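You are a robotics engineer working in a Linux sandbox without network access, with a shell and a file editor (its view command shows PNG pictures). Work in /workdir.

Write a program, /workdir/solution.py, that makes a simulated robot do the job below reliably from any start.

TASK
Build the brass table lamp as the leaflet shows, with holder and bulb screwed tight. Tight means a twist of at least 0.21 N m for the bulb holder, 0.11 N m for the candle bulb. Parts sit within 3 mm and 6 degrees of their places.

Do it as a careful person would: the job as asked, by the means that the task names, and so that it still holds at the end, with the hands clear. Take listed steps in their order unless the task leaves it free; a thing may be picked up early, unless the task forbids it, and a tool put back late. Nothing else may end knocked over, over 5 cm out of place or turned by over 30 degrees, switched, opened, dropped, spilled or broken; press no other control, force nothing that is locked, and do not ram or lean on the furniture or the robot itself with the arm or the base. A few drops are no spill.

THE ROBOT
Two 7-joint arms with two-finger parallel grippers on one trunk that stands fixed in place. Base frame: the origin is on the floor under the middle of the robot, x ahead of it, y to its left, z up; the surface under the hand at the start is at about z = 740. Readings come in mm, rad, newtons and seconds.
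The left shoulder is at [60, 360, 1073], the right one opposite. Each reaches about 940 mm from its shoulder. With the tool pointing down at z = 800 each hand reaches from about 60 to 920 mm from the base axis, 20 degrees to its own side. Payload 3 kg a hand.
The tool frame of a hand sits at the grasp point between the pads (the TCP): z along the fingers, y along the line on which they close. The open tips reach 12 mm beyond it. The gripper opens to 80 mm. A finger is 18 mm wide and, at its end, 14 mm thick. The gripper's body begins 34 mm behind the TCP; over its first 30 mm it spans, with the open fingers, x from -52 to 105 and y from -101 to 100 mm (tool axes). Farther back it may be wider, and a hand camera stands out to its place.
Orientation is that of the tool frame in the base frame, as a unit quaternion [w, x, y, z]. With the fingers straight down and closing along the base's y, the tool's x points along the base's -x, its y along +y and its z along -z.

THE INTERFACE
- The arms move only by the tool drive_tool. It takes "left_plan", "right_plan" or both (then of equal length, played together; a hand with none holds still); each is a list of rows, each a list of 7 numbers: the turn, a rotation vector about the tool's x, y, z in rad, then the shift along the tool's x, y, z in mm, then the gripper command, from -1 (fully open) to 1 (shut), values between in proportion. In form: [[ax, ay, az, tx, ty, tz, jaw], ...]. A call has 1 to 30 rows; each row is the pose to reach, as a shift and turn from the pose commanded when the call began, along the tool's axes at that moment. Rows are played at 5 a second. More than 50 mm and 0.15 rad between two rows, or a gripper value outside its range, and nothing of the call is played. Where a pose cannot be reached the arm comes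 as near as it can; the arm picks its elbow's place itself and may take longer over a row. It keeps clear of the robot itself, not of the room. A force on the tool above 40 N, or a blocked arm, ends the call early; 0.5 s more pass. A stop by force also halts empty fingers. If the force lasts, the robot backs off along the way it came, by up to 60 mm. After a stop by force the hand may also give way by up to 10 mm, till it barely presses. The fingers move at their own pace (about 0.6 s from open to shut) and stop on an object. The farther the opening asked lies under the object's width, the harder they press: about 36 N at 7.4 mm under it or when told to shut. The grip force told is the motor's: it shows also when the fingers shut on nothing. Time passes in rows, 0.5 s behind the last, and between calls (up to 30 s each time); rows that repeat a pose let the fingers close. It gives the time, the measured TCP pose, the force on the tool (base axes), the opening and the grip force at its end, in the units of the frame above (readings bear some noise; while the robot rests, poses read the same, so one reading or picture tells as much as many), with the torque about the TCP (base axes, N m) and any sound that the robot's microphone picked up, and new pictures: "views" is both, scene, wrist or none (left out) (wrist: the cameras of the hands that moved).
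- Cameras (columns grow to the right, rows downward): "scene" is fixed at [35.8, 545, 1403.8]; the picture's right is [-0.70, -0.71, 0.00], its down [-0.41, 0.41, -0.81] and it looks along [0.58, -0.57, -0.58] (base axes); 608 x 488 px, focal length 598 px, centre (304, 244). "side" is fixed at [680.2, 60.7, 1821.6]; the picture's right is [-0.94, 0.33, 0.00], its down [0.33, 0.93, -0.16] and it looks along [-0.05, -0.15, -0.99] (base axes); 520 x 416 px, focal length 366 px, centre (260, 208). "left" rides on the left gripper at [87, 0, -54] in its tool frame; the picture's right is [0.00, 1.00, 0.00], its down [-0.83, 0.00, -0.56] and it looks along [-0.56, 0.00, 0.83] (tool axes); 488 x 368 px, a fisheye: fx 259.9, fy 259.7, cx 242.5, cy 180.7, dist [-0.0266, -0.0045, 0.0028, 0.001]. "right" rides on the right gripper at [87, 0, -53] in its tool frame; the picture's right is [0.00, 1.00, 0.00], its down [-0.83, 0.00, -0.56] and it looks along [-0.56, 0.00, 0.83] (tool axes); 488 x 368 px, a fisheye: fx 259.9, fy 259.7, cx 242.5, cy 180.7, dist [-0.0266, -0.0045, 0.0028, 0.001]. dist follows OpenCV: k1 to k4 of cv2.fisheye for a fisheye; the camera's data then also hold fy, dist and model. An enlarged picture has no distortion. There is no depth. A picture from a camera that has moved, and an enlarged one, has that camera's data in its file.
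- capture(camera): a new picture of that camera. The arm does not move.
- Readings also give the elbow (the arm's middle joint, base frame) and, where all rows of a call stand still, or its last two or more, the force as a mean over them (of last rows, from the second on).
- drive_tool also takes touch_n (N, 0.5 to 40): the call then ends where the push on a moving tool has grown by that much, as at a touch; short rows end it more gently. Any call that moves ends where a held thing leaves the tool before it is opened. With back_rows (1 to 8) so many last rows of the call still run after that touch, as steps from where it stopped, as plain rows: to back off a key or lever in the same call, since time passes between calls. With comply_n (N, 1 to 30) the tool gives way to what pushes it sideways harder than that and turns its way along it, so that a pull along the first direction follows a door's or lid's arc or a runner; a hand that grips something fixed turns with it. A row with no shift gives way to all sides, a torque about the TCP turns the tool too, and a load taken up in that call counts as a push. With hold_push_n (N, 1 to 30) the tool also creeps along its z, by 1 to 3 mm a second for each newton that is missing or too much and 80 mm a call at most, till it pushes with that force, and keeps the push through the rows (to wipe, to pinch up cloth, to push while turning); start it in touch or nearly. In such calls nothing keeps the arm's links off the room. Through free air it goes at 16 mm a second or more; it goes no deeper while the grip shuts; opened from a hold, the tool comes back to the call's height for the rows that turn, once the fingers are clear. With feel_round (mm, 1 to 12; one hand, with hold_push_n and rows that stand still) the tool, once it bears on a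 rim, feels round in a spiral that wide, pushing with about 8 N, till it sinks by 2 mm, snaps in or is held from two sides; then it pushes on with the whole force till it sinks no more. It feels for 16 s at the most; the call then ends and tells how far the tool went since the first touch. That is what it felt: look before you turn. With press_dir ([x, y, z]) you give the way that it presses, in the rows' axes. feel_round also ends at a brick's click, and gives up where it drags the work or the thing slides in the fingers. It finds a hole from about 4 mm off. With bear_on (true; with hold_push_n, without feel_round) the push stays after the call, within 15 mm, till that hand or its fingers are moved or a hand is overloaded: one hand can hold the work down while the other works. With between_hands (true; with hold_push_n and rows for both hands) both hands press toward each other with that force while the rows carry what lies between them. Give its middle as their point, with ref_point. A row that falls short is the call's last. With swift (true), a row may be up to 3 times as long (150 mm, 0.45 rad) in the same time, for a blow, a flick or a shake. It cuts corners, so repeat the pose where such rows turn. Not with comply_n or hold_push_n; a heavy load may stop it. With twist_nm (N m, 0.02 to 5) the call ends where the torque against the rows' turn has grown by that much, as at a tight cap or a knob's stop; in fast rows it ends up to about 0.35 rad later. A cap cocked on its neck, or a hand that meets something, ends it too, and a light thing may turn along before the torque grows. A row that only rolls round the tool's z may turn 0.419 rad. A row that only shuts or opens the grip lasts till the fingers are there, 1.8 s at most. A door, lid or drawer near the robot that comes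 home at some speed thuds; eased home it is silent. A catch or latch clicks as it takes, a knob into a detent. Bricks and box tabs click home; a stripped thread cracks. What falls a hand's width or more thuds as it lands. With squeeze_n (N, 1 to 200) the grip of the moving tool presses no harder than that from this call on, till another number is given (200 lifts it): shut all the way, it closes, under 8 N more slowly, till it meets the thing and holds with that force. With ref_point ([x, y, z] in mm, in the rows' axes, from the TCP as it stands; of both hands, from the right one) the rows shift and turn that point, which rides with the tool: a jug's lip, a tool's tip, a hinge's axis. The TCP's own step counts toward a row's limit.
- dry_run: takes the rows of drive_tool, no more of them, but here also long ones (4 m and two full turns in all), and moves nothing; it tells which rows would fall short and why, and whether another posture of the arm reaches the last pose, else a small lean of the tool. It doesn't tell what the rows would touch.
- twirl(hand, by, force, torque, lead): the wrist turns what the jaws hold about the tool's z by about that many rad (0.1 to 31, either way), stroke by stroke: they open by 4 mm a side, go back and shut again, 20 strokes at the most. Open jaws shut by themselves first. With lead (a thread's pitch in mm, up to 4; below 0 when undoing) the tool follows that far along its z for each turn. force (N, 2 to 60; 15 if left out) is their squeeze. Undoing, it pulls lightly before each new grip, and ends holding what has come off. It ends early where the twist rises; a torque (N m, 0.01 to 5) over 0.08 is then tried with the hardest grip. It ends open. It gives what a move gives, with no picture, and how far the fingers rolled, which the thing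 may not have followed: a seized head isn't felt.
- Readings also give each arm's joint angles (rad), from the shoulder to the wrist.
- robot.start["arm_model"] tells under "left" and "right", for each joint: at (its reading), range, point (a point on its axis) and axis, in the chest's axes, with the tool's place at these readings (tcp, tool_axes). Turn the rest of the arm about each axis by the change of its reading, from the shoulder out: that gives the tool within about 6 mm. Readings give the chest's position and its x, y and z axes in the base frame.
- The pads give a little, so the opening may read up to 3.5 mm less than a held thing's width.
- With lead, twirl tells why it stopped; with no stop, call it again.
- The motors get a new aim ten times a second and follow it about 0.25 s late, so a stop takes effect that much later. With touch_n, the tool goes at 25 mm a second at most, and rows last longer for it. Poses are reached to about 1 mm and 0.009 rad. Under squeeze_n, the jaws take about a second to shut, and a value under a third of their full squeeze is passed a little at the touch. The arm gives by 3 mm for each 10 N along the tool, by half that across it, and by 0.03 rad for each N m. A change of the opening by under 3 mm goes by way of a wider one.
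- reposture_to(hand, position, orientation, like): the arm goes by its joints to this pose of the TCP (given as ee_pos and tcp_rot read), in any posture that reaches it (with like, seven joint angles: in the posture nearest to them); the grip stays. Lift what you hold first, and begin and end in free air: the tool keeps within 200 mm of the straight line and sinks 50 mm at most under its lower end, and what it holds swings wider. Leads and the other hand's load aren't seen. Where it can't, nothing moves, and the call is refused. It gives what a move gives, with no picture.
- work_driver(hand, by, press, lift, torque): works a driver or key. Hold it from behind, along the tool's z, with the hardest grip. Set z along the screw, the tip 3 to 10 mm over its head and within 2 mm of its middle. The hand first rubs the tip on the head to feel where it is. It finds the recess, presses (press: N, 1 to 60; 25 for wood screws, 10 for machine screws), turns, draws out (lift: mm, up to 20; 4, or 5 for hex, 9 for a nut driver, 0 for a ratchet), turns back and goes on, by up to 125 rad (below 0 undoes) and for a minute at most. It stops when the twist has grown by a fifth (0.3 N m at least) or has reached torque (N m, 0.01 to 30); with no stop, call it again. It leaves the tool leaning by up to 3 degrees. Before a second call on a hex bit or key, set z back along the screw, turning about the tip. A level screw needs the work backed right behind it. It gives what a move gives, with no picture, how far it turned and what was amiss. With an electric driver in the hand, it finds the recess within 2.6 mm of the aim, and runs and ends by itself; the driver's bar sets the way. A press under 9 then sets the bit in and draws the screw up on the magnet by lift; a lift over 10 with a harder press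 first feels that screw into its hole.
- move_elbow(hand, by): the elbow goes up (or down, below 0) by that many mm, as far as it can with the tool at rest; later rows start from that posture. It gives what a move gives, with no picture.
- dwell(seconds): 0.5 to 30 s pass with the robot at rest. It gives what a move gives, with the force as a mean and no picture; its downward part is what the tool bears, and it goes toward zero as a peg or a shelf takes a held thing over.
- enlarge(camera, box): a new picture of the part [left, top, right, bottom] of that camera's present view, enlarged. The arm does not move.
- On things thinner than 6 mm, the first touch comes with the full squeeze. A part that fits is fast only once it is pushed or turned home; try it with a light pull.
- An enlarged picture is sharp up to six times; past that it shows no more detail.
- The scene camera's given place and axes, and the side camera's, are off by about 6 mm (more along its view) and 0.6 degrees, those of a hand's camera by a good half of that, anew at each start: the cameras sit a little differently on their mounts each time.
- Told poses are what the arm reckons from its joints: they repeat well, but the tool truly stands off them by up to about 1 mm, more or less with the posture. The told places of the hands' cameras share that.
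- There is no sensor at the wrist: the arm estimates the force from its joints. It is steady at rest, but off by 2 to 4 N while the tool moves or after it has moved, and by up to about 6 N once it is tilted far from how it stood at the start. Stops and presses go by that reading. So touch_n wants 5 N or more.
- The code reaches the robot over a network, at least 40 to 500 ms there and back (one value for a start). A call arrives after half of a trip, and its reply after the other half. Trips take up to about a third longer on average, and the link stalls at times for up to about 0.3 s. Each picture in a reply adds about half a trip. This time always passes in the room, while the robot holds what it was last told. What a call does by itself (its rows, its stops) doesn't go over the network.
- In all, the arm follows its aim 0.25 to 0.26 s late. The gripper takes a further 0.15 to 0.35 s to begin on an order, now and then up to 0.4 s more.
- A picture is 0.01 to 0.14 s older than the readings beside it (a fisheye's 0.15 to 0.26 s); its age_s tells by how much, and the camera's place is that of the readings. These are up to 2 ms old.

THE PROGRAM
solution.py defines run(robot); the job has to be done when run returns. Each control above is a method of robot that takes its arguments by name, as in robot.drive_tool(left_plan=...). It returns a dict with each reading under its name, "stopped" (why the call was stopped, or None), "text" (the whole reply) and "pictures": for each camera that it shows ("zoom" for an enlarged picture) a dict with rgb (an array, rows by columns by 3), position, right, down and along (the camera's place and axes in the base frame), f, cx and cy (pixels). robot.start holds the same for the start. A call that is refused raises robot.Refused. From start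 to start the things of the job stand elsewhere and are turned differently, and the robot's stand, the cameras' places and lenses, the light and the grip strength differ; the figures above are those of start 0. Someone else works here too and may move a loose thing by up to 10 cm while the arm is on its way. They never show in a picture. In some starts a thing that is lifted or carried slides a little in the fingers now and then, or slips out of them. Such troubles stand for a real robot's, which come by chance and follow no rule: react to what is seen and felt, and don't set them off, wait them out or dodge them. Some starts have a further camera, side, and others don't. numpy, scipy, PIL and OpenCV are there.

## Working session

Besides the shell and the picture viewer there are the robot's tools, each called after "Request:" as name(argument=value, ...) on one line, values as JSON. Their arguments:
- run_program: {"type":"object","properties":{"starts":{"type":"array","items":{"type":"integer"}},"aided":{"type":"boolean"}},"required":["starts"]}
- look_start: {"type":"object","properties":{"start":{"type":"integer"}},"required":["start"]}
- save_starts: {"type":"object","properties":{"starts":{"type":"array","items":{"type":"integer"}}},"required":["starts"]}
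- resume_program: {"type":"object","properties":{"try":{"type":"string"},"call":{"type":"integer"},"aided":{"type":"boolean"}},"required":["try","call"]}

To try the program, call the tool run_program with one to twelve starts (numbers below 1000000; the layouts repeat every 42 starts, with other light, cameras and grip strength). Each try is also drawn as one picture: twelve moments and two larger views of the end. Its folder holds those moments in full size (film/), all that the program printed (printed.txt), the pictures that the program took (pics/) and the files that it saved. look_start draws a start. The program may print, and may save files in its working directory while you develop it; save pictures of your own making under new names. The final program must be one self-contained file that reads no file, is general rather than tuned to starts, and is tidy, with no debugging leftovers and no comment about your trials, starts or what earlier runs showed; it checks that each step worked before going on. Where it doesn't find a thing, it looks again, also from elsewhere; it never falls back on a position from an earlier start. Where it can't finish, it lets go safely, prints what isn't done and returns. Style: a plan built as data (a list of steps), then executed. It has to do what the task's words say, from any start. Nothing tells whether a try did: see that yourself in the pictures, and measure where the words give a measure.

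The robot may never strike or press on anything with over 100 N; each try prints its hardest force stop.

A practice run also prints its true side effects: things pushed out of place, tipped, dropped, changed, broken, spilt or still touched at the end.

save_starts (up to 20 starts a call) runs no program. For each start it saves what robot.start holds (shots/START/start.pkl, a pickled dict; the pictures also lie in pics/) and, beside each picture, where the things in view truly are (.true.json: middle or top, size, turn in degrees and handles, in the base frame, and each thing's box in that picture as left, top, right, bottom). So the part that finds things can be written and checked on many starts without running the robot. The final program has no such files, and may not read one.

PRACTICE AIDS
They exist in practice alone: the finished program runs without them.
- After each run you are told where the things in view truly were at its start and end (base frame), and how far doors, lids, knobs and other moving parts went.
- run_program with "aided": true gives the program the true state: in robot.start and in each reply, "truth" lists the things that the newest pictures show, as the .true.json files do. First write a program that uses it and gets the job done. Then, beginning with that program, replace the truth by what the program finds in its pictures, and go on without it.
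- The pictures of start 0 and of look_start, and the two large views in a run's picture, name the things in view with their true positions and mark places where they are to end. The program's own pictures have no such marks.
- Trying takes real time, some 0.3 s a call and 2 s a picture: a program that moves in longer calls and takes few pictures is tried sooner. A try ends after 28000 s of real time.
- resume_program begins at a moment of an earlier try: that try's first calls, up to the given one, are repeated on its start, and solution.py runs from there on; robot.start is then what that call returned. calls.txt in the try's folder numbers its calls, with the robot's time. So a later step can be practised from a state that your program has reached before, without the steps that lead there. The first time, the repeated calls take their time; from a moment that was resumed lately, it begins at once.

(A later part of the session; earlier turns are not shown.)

```bash
cd /workdir; ls runs | tail -30; cat runs/028_start205/printed.txt; echo ----; cat runs/028_start178/printed.txt; echo ---; cat runs/028_start176/printed.txt
```

```text
025_start40
025_start8
026_start126
026_start127
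026_start128
026_start129
026_start130
026_start132
026_start135
026_start138
026_start139
026_start141
026_start144
026_start148
027_start18
027_start32
027_start36
027_start5
028_start173
028_start176
028_start178
028_start184
028_start185
028_start187
028_start193
028_start194
028_start199
028_start200
028_start204
028_start205
Screw the bulb holder tight: the right arm did not get through.
Screw the bulb holder tight: the fingers do not close properly on the bulb holder.
The bulb holder is tight at 0.39 N m.
The bulb is tight at 0.35 N m.
The lamp is built.
----
Slide the column on, narrow end up: the column is not where it was.
Slide the bead on: the bead has slipped from the fingers.
Slide the bead on: there is no way to take the bead.
Slide the bead on: there is no way to take the bead.
Slide the bead on: there is no way to take the bead.
Slide the bead on: there is no way to take the bead.
Slide the bead on: there is no way to take the bead.
Slide the bead on: there is no way to take the bead.
Slide the bead on: there is no way to take the bead.
Not done: Slide the bead on; Slide the sleeve on; Slide the cup on, open side up; Screw the bulb holder tight; Screw the bulb tight; Stand the chimney in the cup; Set the shade on the chimney; Take the hands away.
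---
Find the foot and the parts: the foot is not to be seen.
The bulb holder is tight at 0.37 N m.
The bulb is tight at 0.37 N m.
The lamp is built.
```

```bash
cd /workdir; cat dev/src/00_head.py dev/src/15_things.py dev/src/60_work.py dev/src/70_run.py
```

```text
"""Build the brass table lamp: stack the parts on the foot's rod, screw holder and bulb tight,
and put chimney and shade on.

The hand cameras find every thing by its colour and by fitting its known shape to the pictures'
edges. Grips and paths are chosen against a model of what stands on the worktop. PLAN, at the end
of the file, lists the steps.

Lengths are in mm and, unless said otherwise, in the robot's base frame.
"""
import heapq
from collections import namedtuple
from contextlib import suppress
from dataclasses import dataclass, replace
from functools import cached_property, lru_cache
from itertools import product

import cv2
import numpy as np
from scipy.optimize import least_squares
from scipy.spatial import ConvexHull, cKDTree
from scipy.spatial.transform import Rotation

X, Y, Z = np.eye(3)

# The worktop
TABLE = 740.0
BOARD = 10.0
WORKTOP = ((230, -800), (1100, 800))    # the bounds within which the table's edges are looked for

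# The arm, and the gripper as boxes (x, x, y, y, z, z) in the tool's frame
UPPER_ARM, FOREARM, WRIST_OFFSET, HAND_LENGTH = 326.6, 392.8, 88.0, 207.0
PALM = (-28, 28, -102, 102, -105, -34)
GRIPPER = [(-32, 32, -102, 102, -105, -34), (-52, -28, -20, 20, -80, -44),
           (68, 106, -15, 15, -88, -46), (25, 75, -8, 8, -100, -65)]
REST_POSTURE = (-13, -41, 0, 152, 0, 69, -13)       # joint angles in degrees, with the elbow up
STAND_OFF = 28.0        # how far from a part the fingers pause to take aim

# Pictures
FAINT_EDGE = 8.0
RECOGNISED = 0.36                                   # least score of a thing where it should be
IDENTIFIED = 0.42                                   # and of a loose part, wherever it is
COARSE = (20, 15, 12, 9, 6, 4, 3, 2, 2)             # reaches of the search for edges, step by step
WIDE = (8, 6, 4, 3, 2, 1.5, 1)
ROUGH = (4, 3, 2, 1.5, 1)
FINE = (2, 1.5, 1, 0.7, 0.5, 0.4, 0.3, 0.3)
SURVEY = ((470, 380, 20), (470, 130, 20), (640, 130, 10), (640, 380, 10))   # camera x, y and tool pitch
SURVEY_SHIFTS = (0, 80, -80)                        # outward, for looking again from elsewhere

# Mean and spread of log(red / green), log(blue / green) and log(green), against the table's grey
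COLOURS = {
    "grey": ((0.00, 0.00, -0.08), (0.020, 0.020, 0.20)),
    "wood": ((0.25, -0.32, 0.00), (0.040, 0.050, 0.18)),
    "brass": ((0.25, -0.85, 0.05), (0.060, 0.200, 0.45)),
    "green": ((-0.45, -0.32, -0.45), (0.180, 0.100, 0.30)),
    "white": ((0.035, -0.05, 0.42), (0.025, 0.030, 0.18)),
    "brown": ((0.27, -0.20, -0.75), (0.070, 0.090, 0.35)),
    "black": ((0.06, -0.06, -1.25), (0.070, 0.090, 0.40)),
    "glass": ((0.06, -0.13, -0.08), (0.035, 0.040, 0.20)),
    "purple": ((0.48, 0.45, -1.00), (0.120, 0.160, 0.25)),
}


# --------------------------------------------------------------------------- the things

@dataclass(frozen=True, eq=False)
class Thing:
    """Something on the worktop, as it looks and as it is handled."""
    name: str
    colour: str
    shape: object
    holds: tuple = ()       # heights and widths at which it can be gripped, the best first
    squeeze: float = 35.0   # the force with which it is carried, N


def ring(*outside):
    """A solid with the bore for the rod, which is chamfered at its lower end."""
    return Solid([(5.3, 0), *outside, (4.5, outside[-1][1]), (4.5, 0.8)])


def board(x, y, *pegs):
    return Sheet([(-x, -y, BOARD), (x, -y, BOARD), (x, y, BOARD), (-x, y, BOARD)], pegs)


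ROD_RADIUS, ROD_TOP = 3.75, 161.0

FOOT = Thing("foot", "brass", Upright([
    (0, 1.5), (61, 1.5), (61, 9.65), (51.85, 12.2), (49.25, 17.05), (29.85, 20.9), (28.05, 24),
    (ROD_RADIUS, 24), (ROD_RADIUS, ROD_TOP - 2), (3, ROD_TOP), (0, ROD_TOP)]))
COLLAR = Thing("collar", "brass", ring((24, 0), (23.5, 9.5), (13.9, 14.8), (13, 22)),
               holds=((5.5, 48), (7, 48)), squeeze=60.0)
COLUMN = Thing("column", "green", ring((14.85, 0), (12.9, 56)),
               holds=((46, 27), (36, 27.5), (24, 28.5), (12, 29)))
BEAD = Thing("bead", "white", ring((11, 0), (17.9, 6.5), (17.9, 19.5), (11, 26)),
             holds=((13, 36), (10, 36), (16, 36)))
SLEEVE = Thing("sleeve", "brown", ring((11, 0), (11, 20)),
               holds=((12, 22), (8, 22), (16, 22), (4, 22)))
CUP = Thing("cup", "brass", ring((28.7, 0), (29, 15), (27.7, 15), (26.4, 4)),
            holds=((9, 58), (5, 57.6)))
HOLDER = Thing("bulb holder", "black",
               Solid([(4.8, 0), (13.8, 0), (14.75, 1.1), (15.05, 38), (14.1, 40), (8.6, 40), (7.3, 38.7),
                      (7, 24), (0, 24), (0, 12), (4.3, 12), (4.3, 0.6)]),
               holds=((30, 30), (22, 30), (10, 29.5)))
BULB = Thing("bulb", "white",
             Solid([(0, 0), (4.6, 0), (6.8, 3.8), (6.8, 15.8), (10.5, 16), (16.4, 29), (16.4, 46.2),
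                    (5, 68.2), (3.8, 70), (0, 70)]),
             holds=((38, 33), (33, 33), (43, 33)), squeeze=20.0)
CHIMNEY = Thing("chimney", "glass", Solid([(22, 0), (25, 0), (25, 112), (22, 112)]),
                holds=((98, 50), (80, 50), (56, 50), (32, 50), (14, 50)), squeeze=20.0)
SHADE = Thing("shade", "purple",
              Solid([(0, 0), (65.9, 0), (64.5, 3.8), (31.9, 72.7), (12, 72.7), (8, 77), (8.1, 92.3),
                     (6.7, 94), (0, 94)]),
              holds=((86, 16), (89, 16), (91, 16)))
LEAFLET = Thing("leaflet", "white", Sheet([(0, -210, 0), (193, -210, 265), (193, 210, 265), (0, 210, 0)]))
PARTS_BOARD = Thing("parts board", "wood", board(
    123.5, 107, (-87, -67.5, 14, 28), (-87, -1, 4, 22), (-83.5, 66, 4, 22)))
PEG_BOARD = Thing("peg board", "wood", board(79, 84, *[(x, y, 4, 22) for x in (-45, 40) for y in (-40, 50)]))

PARTS = (SHADE, CHIMNEY, COLUMN, BULB, BEAD, CUP, COLLAR, HOLDER, SLEEVE)   # the plainest to see first
RINGS = (COLLAR, COLUMN, BEAD, SLEEVE, CUP)
BOARDS = (PARTS_BOARD, PEG_BOARD)


# --------------------------------------------------------------------------- the work

@dataclass(frozen=True)
class Thread:
    """How a part is screwed."""
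    lead: float             # mm a turn
    play: float             # how far above its seat the part stands before it is turned
    tight: float            # the twist that the task asks for, N m
    nudge: float            # degrees by which it is tightened between two readings


@dataclass(frozen=True)
class Step:
    """One step of the plan: a method of Workshop, and what it is to work on."""
    title: str
    action: object
    part: Thing = None
    seat: float = 0.0       # height of the part's lower end over the table, in the finished lamp
    thread: Thread = None
    leeway: float = 2.6     # how far off its place the part may seem to be


class Workshop:
    """The two hands, what is known of the worktop, and the things that can be done there."""

    def __init__(self, robot):
        self.link = Link(robot)
        self.hands = [Hand(self.link, "left", 1), Hand(self.link, "right", -1)]
        self.bounds = WORKTOP
        self.poses = {}         # where each thing is that is known and not in a hand
        self.lamp = [FOOT]      # what the lamp consists of so far
        self.shunned = []       # tool poses in which the present part could not be taken
        self.delivered = False  # whether the present part was last known to be over the lamp
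        self.misses = 0         # how often, in the present step, a thing was looked for in vain

    # Getting about

    def obstacles(self):
        return Obstacles(self.poses)

    def make_way(self, hand):
        self.park(next(other for other in self.hands if other is not hand))

    def go(self, hand, goal):
        self.make_way(hand)
        hand.travel(self.obstacles().route(hand, goal))

    def reaches(self, hand, stations):
        self.make_way(hand)
        return hand.can_pass(stations)

    def park(self, hand):
        """Take a hand to rest. An arm whose joints do not let it follow the path goes on by them."""
        if not hand.is_at(hand.rest):
            if not hand.follow(self.obstacles().route(hand, hand.rest)) and self.link.readings["stopped"]:
                raise Trouble(f"the {hand.name} arm has met something")
            hand.unwind()

    def nearest_hand(self, point):
        return min(self.hands, key=lambda hand: np.linalg.norm(point - hand.shoulder))

    def laden_hand(self):
        return next((hand for hand in self.hands if hand.grip), None)

    # Looking

    def screens(self, thing, hand=None):
        """The solids that may hide a thing."""
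        solids = [(other.shape, pose) for other, pose in self.poses.items()
                  if other is not thing and isinstance(other.shape, Solid)
                  and np.linalg.norm((pose.p - self.poses[thing].p)[:2]) < 200]
        return solids + (hand.load(hand.pose) if hand else [])

    def choose_view(self, hand, thing, options):
        """The best of some tool poses from which to look at a thing, or None."""
        obstacles, lens = self.obstacles(), hand.view(hand.lens)
        points = self.poses[thing].outward(thing.shape.corners)
        screens = [] if thing is FOOT else self.screens(thing)

        def extra(pose):
            if np.isinf(hand.strain(pose)) or obstacles.gaps(hand, pose, hand.gap, hand.grip).min() < 12:
                return np.inf
            lens.tool = pose
            seen = lens.sees(points, lens.project(points))
            for solid, place in screens + hand.load(pose):
                seen &= ~solid.hides(place.inward(points), place.inward(lens.camera.p))
            return hand.strain(pose) + 20 * (1 - seen.mean()) ** 2

        return first_in_reach(cheapest(options, extra), lambda pose: self.reaches(hand, [pose]))

    def look_round(self, hand, thing, sides, point=None):
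        """Bring the hand's camera to look at a thing from some sides in turn, pausing at each."""
        point = self.poses[thing].outward(thing.shape.middle) if point is None else point
        if hand.yaw(hand.pose) > hand.easy_yaw(point):
            sides = sides[::-1]
        for side in sides:
            yaws = [(abs(off) / 30, side + off) for off in (-30, -15, 0, 15, 30)]
            pose = self.choose_view(hand, thing, viewpoints(hand, point, yaws))
            if pose:
                self.go(hand, pose)
                yield

    def outline(self, *things):
        return np.vstack([self.poses[thing].outward(thing.shape.corners) for thing in things])

    def survey(self):
        """Wide pictures of the whole worktop; after each search in vain, from other places."""
        views, shift = [], SURVEY_SHIFTS[self.misses % len(SURVEY_SHIFTS)]
        for hand in sorted(self.hands, key=lambda hand: -np.linalg.norm(hand.pose.p - hand.rest.p)):
            for x, y, pitch in SURVEY:
                R = pointing(0, turn(Y * np.radians(pitch)) @ -Z)
                self.go(hand, Pose([x, (y + shift) * hand.side, 1140] - R @ hand.camera.mount.p, R))
                views.append(hand.wide_view())
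            if hand.camera.grey is None:
                hand.camera.grey = table_grey(views[-len(SURVEY):])
        return views

    def missed(self, thing):
        self.misses += 1
        return Trouble(f"the {thing.name} is not to be seen")

    def middle(self, thing):
        return self.poses[thing].outward(thing.shape.middle)

    def covers(self, thing, points):
        """Whether these places are taken by a thing, or hidden behind it if it is the leaflet."""
        if thing is LEAFLET:
            x, y, _ = np.moveaxis(self.poses[thing].inward(points), -1, 0)
            return (x > 0) & (np.abs(y) < 215 + 0.5 * x)
        return np.linalg.norm((points - self.middle(thing))[..., :2], axis=-1) < thing.shape.radius

    def has_room(self, thing, points, anywhere=False):
        """Whether a thing can be at these places: on the table and, as a rule, not where its like are."""
        room = within(self.bounds, points, np.array([8, 50]))
        for other in self.poses:
            alike = isinstance(other.shape, Sheet) == isinstance(thing.shape, Sheet) and not anywhere
            if other is not thing and (other is LEAFLET or alike):
                room &= ~self.covers(other, points)
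        return room

    def search(self, views, thing, near=None, anywhere=False):
        """Where wide views show a thing, best first."""
        def allowed(points):
            room = self.has_room(thing, points, anywhere)
            return room if near is None else room & (np.linalg.norm((points - near)[..., :2], axis=-1) < 140)

        fits = [fit for fit in sightings(views, thing, allowed)
                if fit.score > 0.1 and allowed(fit.pose.outward(thing.shape.middle))]
        if fits and isinstance(thing.shape, Sheet):
            return [fit_sheet(views, thing.shape, [fit.pose for fit in fits[:2]])]
        return fits

    def note(self, thing, pose):
        """Record where a thing is; what is mounted on the foot goes with it."""
        if thing is FOOT:
            pose = Pose.along([*pose.p[:2], TABLE], Z)
            for part in self.lamp[1:]:
                self.poses[part] = self.poses[part].shifted(pose.p - self.poses[FOOT].p)
        self.poses[thing] = pose

    def find_missing(self, views, things):
        """Note where wide views show those of some things that are not known, the surest finds first."""
        for least in (0.6, 0.4, 0):
            finds = [(fit, thing) for thing in things if thing not in self.poses
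                     for fit in self.search(views, thing) if fit.score > least]
            for fit, thing in sorted(finds, key=lambda find: -find[0].score):
                if thing not in self.poses and self.has_room(thing, fit.pose.outward(thing.shape.middle)):
                    self.note(thing, fit.pose)

    def recheck(self, views, things):
        """Follow those things that wide views show better elsewhere, both by colour and by edges."""
        def edges(thing, pose):
            return fit_pose(views, thing.shape, pose, WIDE, keeping(pose)).score

        for thing in things:
            pose, middle = self.poses[thing], self.middle(thing)[None]
            if sum(view.sees(middle, view.project(middle))[0] for view in views) >= min(len(views), 2):
                score = match_outline(views, thing, [pose], 5)[0].score
                for fit in self.search(views, thing, middle[0])[:1] if score < 0.3 else []:
                    if fit.score > score + 0.15 and edges(thing, fit.pose) > edges(thing, pose):
                        self.note(thing, fit.pose)

    def unmounted(self, but=None):
        return [thing for thing in self.poses if thing is not but and thing not in self.lamp[1:]]

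    def on_lamp(self, part):
        return part in self.poses and np.linalg.norm((self.middle(part) - self.poses[FOOT].p)[:2]) < 15

    def confirm(self, part, pose):
        """Look closely at a place where a part may be. Tell whether it is there, and note how it lies."""
        self.poses[part] = pose
        place = self.middle(part)
        rivals = [other for other in self.unmounted(but=part) if other.holds and self.covers(other, place)]
< truncated lines 316-376 >
...iews, things)

    # Taking parts and putting them down

    def table_goals(self, part, near):
        return table_goals(part, free_places(part, self.obstacles(), self.bounds, near))

    def aim(self, hand, part):
        """By how much a part is off its known place, as the hand sees it from just above."""
        pose = self.poses[part]
        view = hand.close_view(self.outline(part), 10)
        fit = fit_pose([view], part.shape, pose, ROUGH + FINE, keeping(pose), self.screens(part))
        if fit.score < 0.25 or np.linalg.norm(fit.pose.p - pose.p) > 5:
            raise Trouble(f"the {part.name} is not where it was")
        return (fit.pose.p - pose.p) * [1, 1, 0]

    def grasp(self, part, goals, loose=True):
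        """Grip a part whose pose is known in a way that suits the first possible of some goals.

        Give the hand that holds it, or None if there is no such way.
        """
        obstacles, pose = self.obstacles(), self.poses[part]
        picks = (choose_pick(self.hands, part, pose, goal, obstacles, self.shunned, self.reaches)
                 for goal in goals)
        hand, grip, tool = next(filter(None, picks), (None,) * 3)
        if not hand:
            return None
        side = obstacles.entry(hand, tool, grip.opening)
        hand.open(grip.opening)
        self.go(hand, tool.shifted(STAND_OFF * side))
        if loose:
            tool = tool.shifted(self.aim(hand, part))
        hand.move(tool.shifted((STAND_OFF - 4) * side))
        self.shunned.append(tool)
        if not hand.sink(tool, 2):
            raise Trouble(f"the fingers met something beside the {part.name}")
        hand.settle(tool)
        hand.shut(grip, part.squeeze)
        self.shunned.clear()
        del self.poses[part]
        return hand

    def take(self, part, goals):
        hand = self.grasp(part, goals)
        if hand:
            hand.move(hand.pose.shifted(25 * Z), 10)
        return hand

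    def make_room(self, part):
        """Move aside a loose part that stands so near that it may keep the fingers from this one."""
        tree = cKDTree(self.poses[part].outward(part.shape.skin))
        gaps = {other: tree.query(self.outline(other))[0].min() for other in self.unmounted(but=part)
                if other.holds and not self.on_lamp(other)}
        for other in sorted((other for other in gaps if gaps[other] < 90), key=gaps.get):
            self.locate(other)
            hand = self.take(other, self.table_goals(other, self.poses[other].p))
            if hand:
                return self.put_down(hand)
        raise Trouble(f"there is no way to take the {part.name}")

    def measure_grip(self, hand):
        """See how the part really sits in the fingers. Small offsets are partly errors of the picture."""
        shape, held, tool = hand.grip.part.shape, hand.grip.held, hand.pose
        fit = fit_held([hand.close_view((tool * held).outward(shape.corners), 8)], shape, tool * held, tool)
        if fit.score > 0.2:
            seen = tool.inverse() * fit.pose
            offset = seen.outward(shape.middle) - held.outward(shape.middle)
            doubt = np.array([0.35, 0.2, 1]) * np.exp(-(np.linalg.norm(offset) / 2.5) ** 4)
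            hand.grip = replace(hand.grip, held=seen.shifted(-doubt * offset))

    def choose_placing(self, hand, goal):
        ranked = goal.placings(hand, hand.grip, self.obstacles())
        return first_in_reach(ranked, lambda pose: self.reaches(hand, [goal.above(hand.grip, pose), pose]))

    def let_go(self, hand):
        """Open the fingers and rise clear of the part."""
        part = hand.grip.part
        self.poses[part] = hand.pose * hand.grip.held
        hand.open(hand.grip.opening)
        hand.move(hand.pose.shifted(40 * Z), 12)

    def put_down(self, hand):
        """Put the held part on a free place of the table."""
        for goal in self.table_goals(hand.grip.part, hand.pose.p):
            pose = self.choose_placing(hand, goal)
            if pose:
                target = pose * hand.grip.held
                self.go(hand, goal.above(hand.grip, pose))
                self.measure_grip(hand)
                pose = hand.holding_at(target)
                hand.move(pose.shifted(10 * Z))
                if not hand.sink(pose.shifted(-1.5 * Z), 7):
                    raise Trouble(f"the {hand.grip.part.name} met something above the table")
                return self.let_go(hand)
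        raise Trouble(f"there is no place to put the {hand.grip.part.name} down")

    # Mounting parts

    def seat(self, step):
        return self.poses[FOOT].shifted(step.seat * Z)

    def lamp_goals(self, step):
        """How a part may be put on the lamp. One that is to be screwed is best held from straight above."""
        rod = ROD_TOP - step.seat if step.part in RINGS else 0
        goal = Goal([(0, self.seat(step))], self.outline(*self.lamp)[:, 2].max() + 20, 95,
                    min(rod - 20, 80), rod, tuple(self.lamp))
        return [replace(goal, lean=3.5), goal] if step.thread else [goal]

    def fetch(self, step):
        """Get the step's part into a hand that can mount it as it holds it.

        Give that hand and the pose in which it is to let the part go.
        """
        part = step.part
        for _ in range(8):
            hand = self.laden_hand()
            if not hand:
                self.locate(part)
                if not self.take(part, self.lamp_goals(step) + self.table_goals(part, self.poses[part].p)):
                    self.make_room(part)
                continue
            pose = hand.grip.part is part and self.choose_placing(hand, self.lamp_goals(step)[-1])
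            if pose:
                return hand, pose
            self.put_down(hand)
        raise Trouble(f"no grip on the {part.name} suits")

    def note_foot(self, views, hand=None):
        """Note where close views show the foot; look for it all over the worktop if they do not."""
        known, screens = self.poses[FOOT], self.screens(FOOT, hand)
        for shift in [0 * X] + [far * heading(yaw) for far in (10, 20) for yaw in range(0, 360, 600 // far)]:
            fit = fit_pose(views, FOOT.shape, known.shifted(shift), WIDE + FINE, standing(TABLE), screens)
            if fit.score > 0.3:
                return self.note(FOOT, fit.pose)
        views = self.survey()
        for fit in self.search(views, FOOT, known.p, anywhere=True)[:1]:
            self.note(FOOT, fit.pose)
        self.recheck(views, self.unmounted(but=FOOT))
        raise Trouble("the foot is not where it was")

    def measure_foot(self, hand, hover):
        """See where the foot is now, from as near to the hovering pose as the hand's load allows.

        If it seems to have stayed where it was, the new sight and the earlier ones count alike.
        """
        known, sidesteps = self.poses[FOOT], (0, -100, 100, -160, 160)
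        yaws = [(2, yaw) for yaw in range(-90, 91, 45)]
        options = [(abs(aside) / 60, hover.shifted(aside * hover.R[:, 1])) for aside in sidesteps]
        options += viewpoints(hand, known.p + 50 * Z, yaws, sidesteps)
        self.go(hand, self.choose_view(hand, FOOT, options) or hover)
        self.note_foot([hand.close_view(self.outline(FOOT), 10)], hand)
        moved = self.poses[FOOT].p - known.p
        if np.linalg.norm(moved) < 3.5:
            self.note(FOOT, known.shifted(moved / 2))

    def lower_onto_lamp(self, step):
        """Bring the step's part over the lamp and lower it as far as it goes. Give the hand that holds it."""
        hand, pose = self.fetch(step)
        goal, seat = self.lamp_goals(step)[-1], self.seat(step)
        hover, rise = goal.above(hand.grip, pose), (pose * hand.grip.held).p[2] - seat.p[2]
        self.delivered = True
        self.measure_foot(hand, hover)
        self.go(hand, hover.shifted(self.seat(step).p - seat.p))
        self.measure_grip(hand)
        seated = hand.holding_at(self.seat(step))
        rise = max(rise, goal.least_rise(hand.grip))
        end = seated.p[2] + rise + (step.thread.play if step.thread else 0)
        hand.settle(goal.above(hand.grip, seated).shifted(-14 * Z))
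        beyond = 3 if rise < 1 else 0
        for last in (False, True):
            down = hand.sink(Pose(np.r_[hand.pose.p[:2], end - beyond], hand.pose.R), beyond + 3)
            if down or (hand.pose * hand.grip.held).p[2] < seat.p[2] + goal.rod - 10:
                return hand
            if not last:
                hand.feel_in()
        raise Trouble(f"the {step.part.name} does not go down into place")

    def offset(self, step):
        """By how many millimetres and degrees the step's part is off its place."""
        pose = self.poses[step.part]
        seated = self.seat(step).outward(step.part.shape.middle)
        return np.linalg.norm(self.middle(step.part) - seated), angle(pose.axis, Z)

    def inspect(self, step):
        """See where on the lamp the step's part is, if it is there at all. Tell whether it is in place."""
        part, views = step.part, []
        point = self.poses[FOOT].p + 0.6 * (step.seat + part.shape.height) * Z
        hand = min(self.hands, key=lambda hand: np.linalg.norm(hand.pose.p - point))
        for sides in ((-45, 45), (-100, 0, 100)):
            self.poses[part] = self.seat(step)
            for _ in self.look_round(hand, part, sides, point):
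                views.append(hand.close_view(self.outline(FOOT, part), 10))
            self.note_foot(views)
            known = self.poses[FOOT]
            foot = fit_pose(views, FOOT.shape, known, FINE, standing(TABLE, 0.1), self.screens(FOOT))
            fit = fit_mounted(views, part.shape, self.seat(step), self.screens(part))
            self.poses[part] = fit.pose.shifted(known.p - foot.pose.p)
            off, lean = self.offset(step)
            if fit.score > RECOGNISED and off < step.leeway and lean < 4.5:
                self.poses[part] = self.seat(step)
                return True
        if fit.score < RECOGNISED or not self.on_lamp(part):
            del self.poses[part]
        return False

    def recall(self, step):
        """Look at the lamp if an attempt may have left the step's part there. Tell whether it is in place."""
        placed = self.delivered and not self.laden_hand() and self.inspect(step)
        self.delivered = False
        return placed

    def accept(self, step):
        self.lamp.append(step.part)
        self.delivered = False

    def put_on(self, step):
        if not self.recall(step):
            self.let_go(self.lower_onto_lamp(step))
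            if not self.inspect(step):
                raise Trouble(f"the {step.part.name} is not in its place")
        self.accept(step)

    def on_thread(self, step):
        """Whether the step's part stands with its lower end on its thread, however far it is screwed."""
        if step.part not in self.poses:
            return False
        x, y, z = self.seat(step).inward(self.poses[step.part].p)
        return np.hypot(x, y) < 4 and z < step.thread.play + 3 and angle(self.poses[step.part].axis, Z) < 12

    def grip_on_thread(self, step):
        """Get the step's part onto its thread and into a hand that holds it from straight above."""
        part = step.part
        self.recall(step)
        if not self.on_thread(step):
            hand = self.lower_onto_lamp(step)
            if hand.grip.axial:
                return hand
            self.let_go(hand)
            self.inspect(step)
            if not self.on_thread(step):
                raise Trouble(f"the {part.name} does not stay on its thread")
        self.delivered = True
        self.poses[part] = self.poses[FOOT].shifted((self.poses[part].p[2] - TABLE) * Z)
        hand = self.grasp(part, self.lamp_goals(step)[:1], loose=False)
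        if not hand:
            raise Trouble(f"there is no way to grip the {part.name} on the lamp")
        return hand

    def screw_in(self, step):
        part, thread = step.part, step.thread
        hand = self.grip_on_thread(step)
        grip, self.poses[part] = hand.grip, hand.pose * hand.grip.held
        if not any(hand.twirl(15, thread.lead, thread.tight + 0.04) for _ in range(3)):
            raise Trouble(f"the {part.name} does not come home")
        twists = (hand.tighten(grip, thread.nudge, thread.tight + 0.25) for _ in range(3))
        twist = next((twist for twist in twists if twist > thread.tight + 0.08), None)
        hand.move(hand.pose.shifted(40 * Z), 12)
        if twist is None or not self.inspect(step):
            raise Trouble(f"the {part.name} is not tight in its place")
        print(f"The {part.name} is tight at {twist:.2f} N m.")
        self.accept(step)

    def clear_away(self, _step=None):
        for hand in self.hands:
            self.park(hand)

    # Carrying out the plan

    def back_off(self):
        """Raise the hands clear of the things and take them to rest."""
        for hand in self.hands:
            if hand.pose.p[2] < 1000:
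                hand.follow(hand.way(hand.pose, hand.pose.shifted(max(900 - hand.pose.p[2], 30) * Z), 20))
        self.clear_away()

    def do(self, step):
        """Carry out a step, trying again after a trouble. Tell whether it is done."""
        self.misses = 0
        for _ in range(8):
            try:
                self.back_off()
                step.action(self, step)
                return True
            except (Trouble, np.linalg.LinAlgError) as trouble:
                print(f"{step.title}: {trouble}.")
        return False

    def give_up(self):
        """Put down whatever is held and take the hands away."""
        for _ in range(3):
            with suppress(Trouble):
                self.back_off()
                if self.laden_hand():
                    self.put_down(self.laden_hand())
                return self.clear_away()


PLAN = [
    Step("Find the foot and the parts", Workshop.get_bearings),
    Step("Slide the collar onto the rod", Workshop.put_on, COLLAR, 24),
    Step("Slide the column on, narrow end up", Workshop.put_on, COLUMN, 46),
    Step("Slide the bead on", Workshop.put_on, BEAD, 102),
    Step("Slide the sleeve on", Workshop.put_on, SLEEVE, 128),
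    Step("Slide the cup on, open side up", Workshop.put_on, CUP, 148),
    Step("Screw the bulb holder tight", Workshop.screw_in, HOLDER, 152, Thread(1.25, 4.7, 0.21, 3)),
    Step("Screw the bulb tight", Workshop.screw_in, BULB, 176, Thread(2.9, 9.0, 0.11, 2)),
    Step("Stand the chimney in the cup", Workshop.put_on, CHIMNEY, 152),
    Step("Set the shade on the chimney", Workshop.put_on, SHADE, 194, leeway=1.9),
    Step("Take the hands away", Workshop.clear_away),
]


def run(robot):
    workshop = Workshop(robot)
    for number, step in enumerate(PLAN):
        if not workshop.do(step):
            workshop.give_up()
            print("Not done: " + "; ".join(left.title for left in PLAN[number:]) + ".")
            return
    print("The lamp is built.")
```

```bash
cd /workdir; cat dev/src/40_arms.py dev/src/50_plan.py
```

```text
# --------------------------------------------------------------------------- the arms

class Trouble(Exception):
    """Something went otherwise than planned."""


class Link:
    """The robot, with its newest readings."""

    def __init__(self, robot):
        self.robot = robot
        self.readings = dict(robot.start)

    def call(self, control, **arguments):
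        try:
            reply = getattr(self.robot, control)(**arguments)
        except self.robot.Refused as refusal:
            raise Trouble(f"{control} was refused: {refusal}") from refusal
        self.readings.update(reply)
        return reply


def pointing(yaw, direction=-Z):
    """Axes of a tool that points in a direction, with its camera looking toward a yaw."""
    return swing(-Z, direction) @ turn(Z * np.radians(yaw)) @ np.diag([-1.0, 1.0, -1.0])


@dataclass(frozen=True, eq=False)
class Grip:
    part: Thing
    held: Pose              # the part's pose in the tool's frame
    width: float            # the part's width between the pads
    opening: float          # how far the fingers open to take it and to let it go
    cost: float

    @property
    def axial(self):
        """Whether the part's axis is that of the tool, so that the wrist can screw it."""
        return angle(self.held.axis, -Z) < 3.5 and np.linalg.norm(self.held.inward(np.zeros(3))[:2]) < 1.5


class Hand:
    """One arm with its gripper and its camera."""

    def __init__(self, link, name, side):
        self.link, self.name, self.side = link, name, side
        start = link.readings
        self.shoulder = np.add(start["chest position"], start["arm_model"][name]["point"][0])
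        self.lens = start["pictures"][name]
        axes = Rotation.from_matrix(np.column_stack([self.lens[key] for key in ("right", "down", "along")]))
        self.camera = Camera(self.pose.inverse() * Pose(np.array(self.lens["position"]), axes.as_matrix()))
        self.rest = Pose(np.array([380.0, 440 * side, 1100]), pointing(0))
        self.jaw = -1.0
        self.grip = None

    def reading(self, key):
        return np.array(self.link.readings[f"{self.name}_{key}"], float)

    @property
    def pose(self):
        orientation = Rotation.from_quat(np.roll(self.reading("tcp_rot"), -1))
        return Pose(self.reading("ee_pos"), orientation.as_matrix())

    @property
    def gap(self):
        return float(self.reading("finger_gap"))

    # What the arm can do

    def easy_yaw(self, point):
        """The yaw at which the last joint is in the middle of its range, with the tool at a point."""
        x, y, _ = point - self.shoulder
        return np.degrees(np.arctan2(y, x)) - 45 * self.side

    def yaw(self, pose):
        """The tool's yaw, counted the way round that the last joint allows."""
        x, y, _ = swing(pose.axis, -Z) @ -pose.R[:, 0]
        easy = self.easy_yaw(pose.p)
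        return easy + (np.degrees(np.arctan2(y, x)) - easy + 180) % 360 - 180

    def limb(self, pose):
        """Rough places of the last joint, the wrist and the elbow, with the tool at a pose."""
        last = pose.p - HAND_LENGTH * pose.axis
        hinge = unit(np.cross(Z, last - self.shoulder))
        slope = np.cross(hinge, Z) - 0.4 * Z
        wrist = last - WRIST_OFFSET * unit(slope - (slope @ pose.axis) * pose.axis)
        span = np.linalg.norm(wrist - self.shoulder)
        toward = (wrist - self.shoulder) / span
        along = min((UPPER_ARM ** 2 - FOREARM ** 2 + span ** 2) / (2 * span), UPPER_ARM)
        aside = np.sqrt(max(UPPER_ARM ** 2 - along ** 2, 0))
        return last, wrist, self.shoulder + along * toward + aside * unit(np.cross(toward, hinge))

    def balls(self, pose):
        """Centres and radii of balls that cover the arm behind the gripper, however its wrist swings.

        The forearm joins the wrist by a plate on the side toward the robot's middle.
        """
        last, wrist, elbow = self.limb(pose)
        inward = self.side * unit(np.cross(pose.axis, last - wrist))
        balls = [(pose.p - 125 * pose.axis, 58), (pose.p - 165 * pose.axis, 70), (last, 58)]
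        balls += [(last + turn(swung * pose.axis) @ (wrist + aside * inward - last), radius)
                  for swung in (-0.8, 0, 0.8) for aside, radius in ((0, 58), (78, 66))]
        balls += [(wrist + t * (elbow - wrist) + aside * inward, 70)
                  for t, aside in ((0.2, 0), (0.25, 60), (0.45, 25), (0.65, 0))]
        return tuple(map(np.array, zip(*balls)))

    def span(self, pose):
        return np.linalg.norm(self.limb(pose)[1] - self.shoulder)

    def strain(self, pose):
        """How awkward a pose is for the arm; infinite if it is out of reach."""
        _, wrist, elbow = self.limb(pose)
        span = np.linalg.norm(wrist - self.shoulder)
        twist = abs(self.yaw(pose) - self.easy_yaw(pose.p))
        lean = angle(pose.axis, -Z)
        hinge = unit(np.cross(Z, wrist - self.shoulder))
        bend = pose.axis @ np.cross(hinge, unit(wrist - elbow))
        straight = bend < 0 or (lean > 40 and np.hypot(bend, pose.axis @ hinge) < 0.45)
        if not 215 < span < UPPER_ARM + FOREARM - 6 or twist > 140 or straight:
            return np.inf
        folding = np.exp((span - 700) / 15) + np.exp((240 - span) / 15)
        return (twist / 120) ** 4 + folding + lean / 20 * max(0.6 - bend, 0)

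    def drawn_in(self, pose, span):
        """A pose moved on its level toward the shoulder, till the arm spans no more than so much."""
        x, y, z = self.limb(pose)[1] - self.shoulder
        excess = np.hypot(x, y) - np.sqrt(max(span ** 2 - z ** 2, 0))
        return pose.shifted(-max(excess, 0) * unit([x, y, 0]))

    def way(self, start, end, step=40.0):
        """Poses that lead from one pose to another, at most a step apart."""
        yaws, axes = (self.yaw(start), self.yaw(end)), (start.axis, end.axis)
        turning = 1.15 * (abs(yaws[1] - yaws[0]) + angle(*axes))
        count = int(max(np.linalg.norm(end.p - start.p), 5 * turning) / step) + 1
        lean = rotvec(swing(*axes))
        return [Pose(start.p + t * (end.p - start.p),
                     pointing(np.interp(t, (0, 1), yaws), turn(t * lean) @ axes[0]))
                for t in np.arange(1, count + 1) / count]

    def plan(self, poses):
        """The rows that lead through these poses, as the argument of a call."""
        back = self.pose.inverse()
        steps = [back * pose for pose in poses]
        return {f"{self.name}_plan": [np.r_[rotvec(step.R), step.p, self.jaw].tolist() for step in steps]}

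    def can_pass(self, stations):
        """Whether the robot itself finds these poses in reach, one after the other."""
        stations = [self.pose, *stations]
        poses = [pose for leg in zip(stations, stations[1:]) for pose in self.way(*leg, step=350)]
        return "every row is in reach" in self.link.call("dry_run", **self.plan(poses[:30]))["text"]

    # Moving

    def command(self, control, **arguments):
        """Make a call that moves the arm. If the held part is lost in it, the fingers open at once."""
        reply, grip = self.link.call(control, **arguments), self.grip
        if grip and (self.gap < 0.5 * grip.width or "left the tool" in reply["text"]):
            self.open(grip.opening)
            raise Trouble(f"the {grip.part.name} has slipped from the fingers")
        if "leant on" in reply["text"]:
            raise Trouble(f"the {self.name} arm has touched something")
        return reply

    def drive(self, poses, **options):
        """One call that leads through a few poses and lets the arm settle at the last."""
        return self.command("drive_tool", **self.plan(poses + poses[-1:] * 2), views="none", **options)

    def is_at(self, pose):
        return self.pose.is_near(pose, 5, 3)

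    def follow(self, poses, **options):
        """Drive through any number of poses. Tell whether the arm has come through."""
        batches = (poses[i:i + 20] for i in range(0, len(poses), 20))
        return all(not self.drive(batch, **options)["stopped"] and self.is_at(batch[-1]) for batch in batches)

    def travel(self, poses):
        if not self.follow(poses):
            raise Trouble(f"the {self.name} arm did not get through")

    def unwind(self):
        """Go to rest by the joints, which takes out the twists that they gather on long ways."""
        orientation = np.roll(Rotation.from_matrix(self.rest.R).as_quat(), 1)
        self.command("reposture_to", hand=self.name, position=self.rest.p.tolist(),
                     orientation=orientation.tolist(), like=np.radians(REST_POSTURE).tolist())

    def move(self, goal, step=25.0):
        self.travel(self.way(self.pose, goal, step))

    def settle(self, goal):
        """Move to a pose close by, as exactly as the arm can."""
        for _ in range(5):
            self.move(goal, 10)
            if np.linalg.norm((self.pose.p - goal.p)[:2]) < 0.45:
                break

    def sink(self, goal, leeway):
        """Go down to a pose slowly, stopping at a touch. Tell whether the tool has come near enough.

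        Forces are read with errors, so a touch counts only if it comes again at the same place.
        """
        direction, short = unit(goal.p - self.pose.p), np.inf
        for _ in range(6):
            self.follow(self.way(self.pose, goal, 5), touch_n=6)
            before, short = short, (goal.p - self.pose.p) @ direction
            if short < leeway or before - short < 1:
                break
        return short < leeway

    def feel_in(self):
        """Feel round for the hole or the pin that the held part has missed by a little."""
        self.drive([self.pose], hold_push_n=7, feel_round=4, press_dir=(-Z @ self.pose.R).tolist())

    # Gripping

    def load(self, pose):
        """Shape and pose of what is held, if anything, with the tool at a pose."""
        return [(self.grip.part.shape, pose * self.grip.held)] if self.grip else []

    def holding_at(self, target):
        """The tool pose, turned as little as possible, in which the held part is at a target."""
        R = swing(self.pose.R @ self.grip.held.axis, target.axis) @ self.pose.R
        return Pose(target.p - R @ self.grip.held.p, R)

    def open(self, gap):
        self.grip, self.jaw = None, float(np.clip(1 - gap / 40, -1, 1))
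        self.link.call("drive_tool", **self.plan([self.pose]), views="none")

    def shut(self, grip, force):
        """Close the fingers on a part; they open again unless they find it as wide as it should be."""
        self.jaw = 1.0
        reply = self.link.call("drive_tool", **self.plan([self.pose] * 2), views="none", squeeze_n=force)
        if reply["stopped"] or not -5 < self.gap - grip.width < 3:
            self.open(grip.opening)
            raise Trouble(f"the fingers do not close properly on the {grip.part.name}")
        self.grip = grip

    # Screwing

    def twirl(self, by, lead, torque):
        """Spin a part along its thread, ending with the fingers open. Tell whether it has come home."""
        reply = self.link.call("twirl", hand=self.name, by=by, force=15, lead=lead, torque=torque)
        self.grip, self.jaw = None, 1 - self.gap / 40
        return "rose to the torque" in reply["text"]

    def nudge(self, degrees):
        """Turn the tool a little about its axis and read the twist against that."""
        self.drive([self.pose.rolled(degrees)])
        return self.reading("torque")[2]

    def tighten(self, grip, degrees, enough):
        """Turn a part on in small steps, bearing down on it. Give the greatest twist that it has borne.

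        The arm reads twists with an offset and with much noise: the offset is taken with the
        fingers open, and three readings in a row count as one.
        """
        self.move(Pose(self.pose.p, pointing(self.easy_yaw(self.pose.p) + 25, self.pose.axis)), 40)
        idle = np.mean([self.nudge(degrees) for _ in range(6)][2:])
        twists, borne = [], 0.0
        self.shut(grip, 200)
        try:
            self.move(self.pose.shifted(-2.5 * Z))
            while len(twists) < 12 and (borne < enough or len(twists) < 6):
                twists.append(self.nudge(degrees) - idle)
                borne = max(borne, sum(twists[-3:]) / 3)
        finally:
            self.open(grip.opening)
        self.move(self.pose.shifted(2.5 * Z))
        return borne

    # Looking

    def view(self, picture):
        return View(picture, self.camera, self.pose, self.gap)

    def wide_view(self):
        return self.view(self.link.call("capture", camera=self.name)["pictures"][self.name])

    def close_view(self, points, margin):
        """An enlarged picture of these points, with a margin of some millimetres round them."""
        lens = self.view(self.lens)
        pixels = lens.project(points)
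        half = max(np.ptp(pixels, axis=0).max() / 2 + margin * lens.scale(points.mean(0)), 40)
        size = np.array(lens.rgb.shape[1::-1])
        half = min(half, size.min() / 2)
        centre = np.clip((pixels.min(0) + pixels.max(0)) / 2, half, size - half)
        box = np.r_[centre - half, centre + half].astype(int).tolist()
        return self.view(self.link.call("enlarge", camera=self.name, box=box)["pictures"]["zoom"])


# --------------------------------------------------------------------------- choosing grips and paths

class Obstacles:
    """The things on the worktop, as the points of their surfaces."""
    FAR = 20.0

    def __init__(self, poses):
        self.things = list(poses)
        skins = [pose.outward(thing.shape.skin) for thing, pose in poses.items()] + [[[0, 0, 0]]]
        self.points = np.vstack(skins)
        self.owners = np.repeat(np.arange(len(skins)), [len(skin) for skin in skins])
        self.tree = cKDTree(self.points)

    def gaps(self, hand, pose, opening, grip=None):
        """How near the arm and its load come to each thing and, last, to the table (at most FAR)."""
        groups = [finger_boxes(opening), GRIPPER]
        if grip:
            corners = grip.held.outward(grip.part.shape.corners)
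            groups.append([np.c_[corners.min(0), corners.max(0)].ravel()])
        centres, radii = hand.balls(pose)
        distances, nearest = self.tree.query(centres)
        gaps = np.full(self.owners[-1] + 1, self.FAR)
        np.minimum.at(gaps, self.owners[nearest], distances - radii)
        lowest = np.min(centres[:, 2] - radii)
        points = pose.inward(self.points)
        for boxes in map(np.array, groups):
            low, high = boxes[:, ::2], boxes[:, 1::2]
            near = ((points > low.min(0) - self.FAR) & (points < high.max(0) + self.FAR)).all(1)
            np.minimum.at(gaps, self.owners[near], box_distance(points[near], boxes))
            lowest = min(lowest, pose.p[2] - box_depth(boxes, pose))
        gaps[-1] = min(lowest - TABLE, self.FAR)
        return gaps

    def risk(self, hand, pose, opening, handled):
        """A cost for how close the arm comes to things; it has to come close to the handled ones."""
        gaps = self.gaps(hand, pose, opening)
        comfort = [2.5 if thing in handled else 5 if thing in BOARDS else 14 for thing in self.things] + [5]
        return np.inf if gaps.min() < 1.8 else 8 * np.sum(np.maximum(1 - gaps / comfort, 0) ** 2)

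    def entry(self, hand, pose, opening):
        """The side from which the hand can come to a pose: from above, else along its fingers, or None."""
        for side in (Z, -pose.axis):
            offsets = [8 * side, 16 * side] + [STAND_OFF * side + lift * Z for lift in (0, 10, 25, 50)]
            if all(self.gaps(hand, pose.shifted(offset), opening).min() > 1.8 for offset in offsets):
                return side
        return None

    def route(self, hand, goal):
        """The lowest clear path for a hand: up, across, and down to a pose."""
        start, step = hand.pose, 30 if hand.grip else 40
        span = max(hand.span(start), hand.span(goal), 700)
        for height in np.arange(min(start.p[2], goal.p[2]), 1250, 20):
            stations = [start, *(end.shifted(Z * max(height - end.p[2], 0)) for end in (start, goal)), goal]
            up, across, down = ([hand.drawn_in(pose, span) for pose in hand.way(*leg, step)]
                                for leg in zip(stations, stations[1:]))
            if all(self.gaps(hand, pose, hand.gap, hand.grip).min() > 15 for pose in up[-1:] + across):
                return up + across + down
        raise Trouble(f"no clear path for the {hand.name} arm")


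def cheapest(options, *extras):
    """Yield (cost, item) in order of cost: that listed in the options plus what the extras add.

    The extras take time, so they are worked out only for items that may still come first.
    """
    heap = [(cost, i, 0, item) for i, (cost, item) in enumerate(options)]
    heapq.heapify(heap)
    while heap and heap[0][0] < np.inf:
        cost, i, stage, item = heapq.heappop(heap)
        if stage == len(extras):
            yield cost, item
        else:
            heapq.heappush(heap, (cost + extras[stage](item), i, stage + 1, item))


def first_in_reach(ranked, in_reach):
    """The first of some ranked items that passes the robot's own test of reach, or None."""
    return next((item for _, (_, item) in zip(range(40), ranked) if in_reach(item)), None)


@lru_cache(None)
def grips(part):
    """The ways to hold a part across its axis: where on it, how deep in the fingers, and at what tilt."""
    found, surface = [], part.shape.surface(2)
    ways = product(enumerate(part.holds), (3, 6, 9), range(-180, 180, 10))
    for (rank, (height, width)), depth, tilt in ways:
        axis = turn(Y * np.radians(tilt)) @ -Z
        held = Pose.along(depth * Z - height * axis, axis)
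        skin = held.outward(surface)
        if box_distance(skin, finger_boxes(width + 3)).min() > 0.8 and box_distance(skin, GRIPPER).min() > 4:
            cost = 0.8 * rank + (depth / 9) ** 2 + 0.7 * (tilt != 0)
            found += [Grip(part, held, width, width + 14, cost), Grip(part, held, width, width + 8, cost + 1)]
    return found


def tool_poses(target, grip, most, spacing):
    """Poses of a tool that holds its part at a target and leans at most so far, with a cost for leaning."""
    rolls = Rotation.from_euler("z", np.arange(0, 360, spacing)[:, None], degrees=True)
    axes = target.R @ rolls.as_matrix() @ grip.held.R.T
    leans = np.degrees(np.arccos(np.clip(-axes[:, 2, 2], -1, 1)))
    slopes = np.degrees(np.abs(axes[:, 2, 1]))
    costs = (leans / max(0.45 * most, 20)) ** 2 + (slopes / 8) ** 2
    return [(costs[i], Pose(target.p - axes[i] @ grip.held.p, axes[i]))
            for i in np.flatnonzero((leans <= most) & (slopes < 25))]


def hand_depth(pose):
    """How far the gripper's body and the wrist reach below the TCP."""
    return max(box_depth(GRIPPER, pose), 70 + 165 * pose.axis[2])


def headroom(grip):
    """How far the rod may reach beyond the held part's lower end before it meets the gripper."""
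    lengths = np.arange(0, 200.0)
    sides = [grip.held.outward(np.outer(lengths, Z) + side * ROD_RADIUS * X) for side in (-1, 1)]
    blocked = np.min([box_distance(side, GRIPPER) for side in sides], axis=0) < 3.5
    return lengths[blocked].min(initial=np.inf)


@dataclass(frozen=True, eq=False)
class Goal:
    """Where a part is to be put."""
    targets: list           # cost and pose of each place that will do
    hover: float            # the height at which the part is held over its place first
    lean: float             # how far the tool may lean there
    drop: float = 0.0       # how far above its place the part may be let go if need be
    rod: float = 0.0        # how far the rod reaches above the place
    beneath: tuple = ()     # the things that it is put on

    def least_rise(self, grip):
        """How far above its place the part must be let go, to slide down the rest of the rod."""
        return max(self.rod - headroom(grip), 0)

    def above(self, grip, pose):
        """The tool pose in which the part hovers over where it is in this one."""
        part = pose * grip.held
        return pose.shifted((self.hover - part.p[2] + grip.part.shape.depth(part.axis)) * Z)

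    def placings(self, hand, grip, obstacles):
        """Ranked poses of the tool in which to let the part go."""
        least = self.least_rise(grip)
        rises = np.arange(least, max(least, self.drop) + 1, 15)
        options = [(cost + leaning + rise / (50 if self.rod else 10), pose.shifted(rise * Z))
                   for cost, target in self.targets
                   for leaning, pose in tool_poses(target, grip, self.lean, 20)
                   for rise in rises if pose.p[2] + rise > TABLE + hand_depth(pose)]
        return cheapest(options, hand.strain, lambda pose: hand.strain(self.above(grip, pose)),
                        lambda pose: obstacles.risk(hand, pose, grip.opening, self.beneath))


Pick = namedtuple("Pick", "hand grip tool")


def choose_pick(hands, part, pose, goal, obstacles, shunned, reaches):
    """Hand, grip and tool pose with which a part can be taken and brought to a goal, or None.

    Tool poses like the shunned ones, which have failed before, are taken last.
    """
    refused = {hand: [] for hand in hands}      # tool poses at the goal that proved out of reach

    @lru_cache(None)
    def placing(hand, grip):
        fresh = ((cost, end) for cost, end in goal.placings(hand, grip, obstacles)
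                 if not any(end.is_near(other, 60, 15) for other in refused[hand]))
        return next(fresh, (np.inf, None))

    def awkwardness(pick):
        hand, _, tool = pick
        failures = sum(abs(tool.R[:, 1] @ other.R[:, 1]) > 0.9 and np.linalg.norm(tool.p - other.p) < 12
                       for other in shunned)
        return max(hand.strain(tool), hand.strain(tool.shifted(80 * Z))) + 5 * failures

    def risk(pick):
        return obstacles.risk(pick.hand, pick.tool, pick.grip.opening, [part])

    def in_reach(pick):
        hand, grip, tool = pick
        above, end = tool.shifted(100 * Z), placing(hand, grip)[1]
        if end is None or obstacles.entry(hand, tool, grip.opening) is None:
            return False
        if reaches(hand, [above, tool, above, goal.above(grip, end), end]):
            return True
        if reaches(hand, [above, tool]):
            refused[hand].append(end)
            placing.cache_clear()
        return False

    targets = [Pose.along(pose.p, pose.axis), part.shape.flipped(pose)][:1 + part.shape.reversible]
    options = [(grip.cost + cost + 2 * (hand.side * pose.p[1] < -120), Pick(hand, grip, tool))
               for target, grip, hand in product(targets, grips(part), hands)
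               for cost, tool in tool_poses(target, grip, 60, 10)]
    ranked = cheapest(options, awkwardness, risk, lambda pick: placing(pick.hand, pick.grip)[0])
    return first_in_reach(ranked, in_reach)


def free_places(part, obstacles, bounds, near):
    """A few places on the bare table, in reach of both arms, with room round them, and a cost for each."""
    grid = level_grid(np.arange(340, 721, 10.0), np.arange(-320, 321, 10.0), TABLE).reshape(-1, 3)
    size = max(part.shape.radius, part.shape.middle[2])
    room = cKDTree(obstacles.points[:, :2]).query(grid[:, :2])[0] - size
    cost = np.exp((60 - room) / 25) + np.linalg.norm(grid - near, axis=1) / 400 + np.abs(grid[:, 1]) / 200
    cost[(room < 12) | ~within(bounds, grid, size + 60)] = np.inf
    places = []
    while len(places) < 6 and cost.min() < np.inf:
        places.append((cost.min(), grid[cost.argmin()]))
        cost[np.linalg.norm(grid - places[-1][1], axis=1) < 70] = np.inf
    return places


def table_goals(part, places):
    """How a part may be put down to be gripped anew: so that it comes to stand, or else to lie."""
    def goal(tilts, drop):
        axes = [(4 * rank, tilted(tilt, yaw)) for rank, tilt in enumerate(tilts)
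                for yaw in range(0, 360, 45 if tilt else 360)]
        targets = [(cost + extra, part.shape.resting(axis, place, TABLE))
                   for cost, place in places for extra, axis in axes]
        return Goal(targets, TABLE + 25 + drop, 85, drop)

    tipping, lying = part.shape.tipping_tilt, part.shape.lying_tilts[0]
    if tipping > 60:
        return [goal([0], 0), goal([0.5 * tipping, 0.75 * tipping, 0.97 * tipping], 30), goal([lying], 0)]
    return [goal([0, 0.45 * tipping], 0), goal([lying, lying + 8], 15)]


def viewpoints(hand, point, yaws, sidesteps=(0,)):
    """Tool poses from which the hand's camera looks at a point, or to one side of it, each with a cost."""
    outward = unit((point - hand.shoulder) * [1, 1, 0])
    options = []
    for (cost, yaw), lean, distance, aside in product(yaws, (0, 0.25, 0.5), (230, 300, 370), sidesteps):
        R = pointing(hand.easy_yaw(point) + yaw, unit(lean * outward - Z))
        camera = Pose(np.zeros(3), R) * hand.camera.mount
        options.append((cost + 2 * lean + distance / 100 + abs(aside) / 100,
                        Pose(point - distance * camera.axis - camera.p + aside * R[:, 1], R)))
    return options
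```

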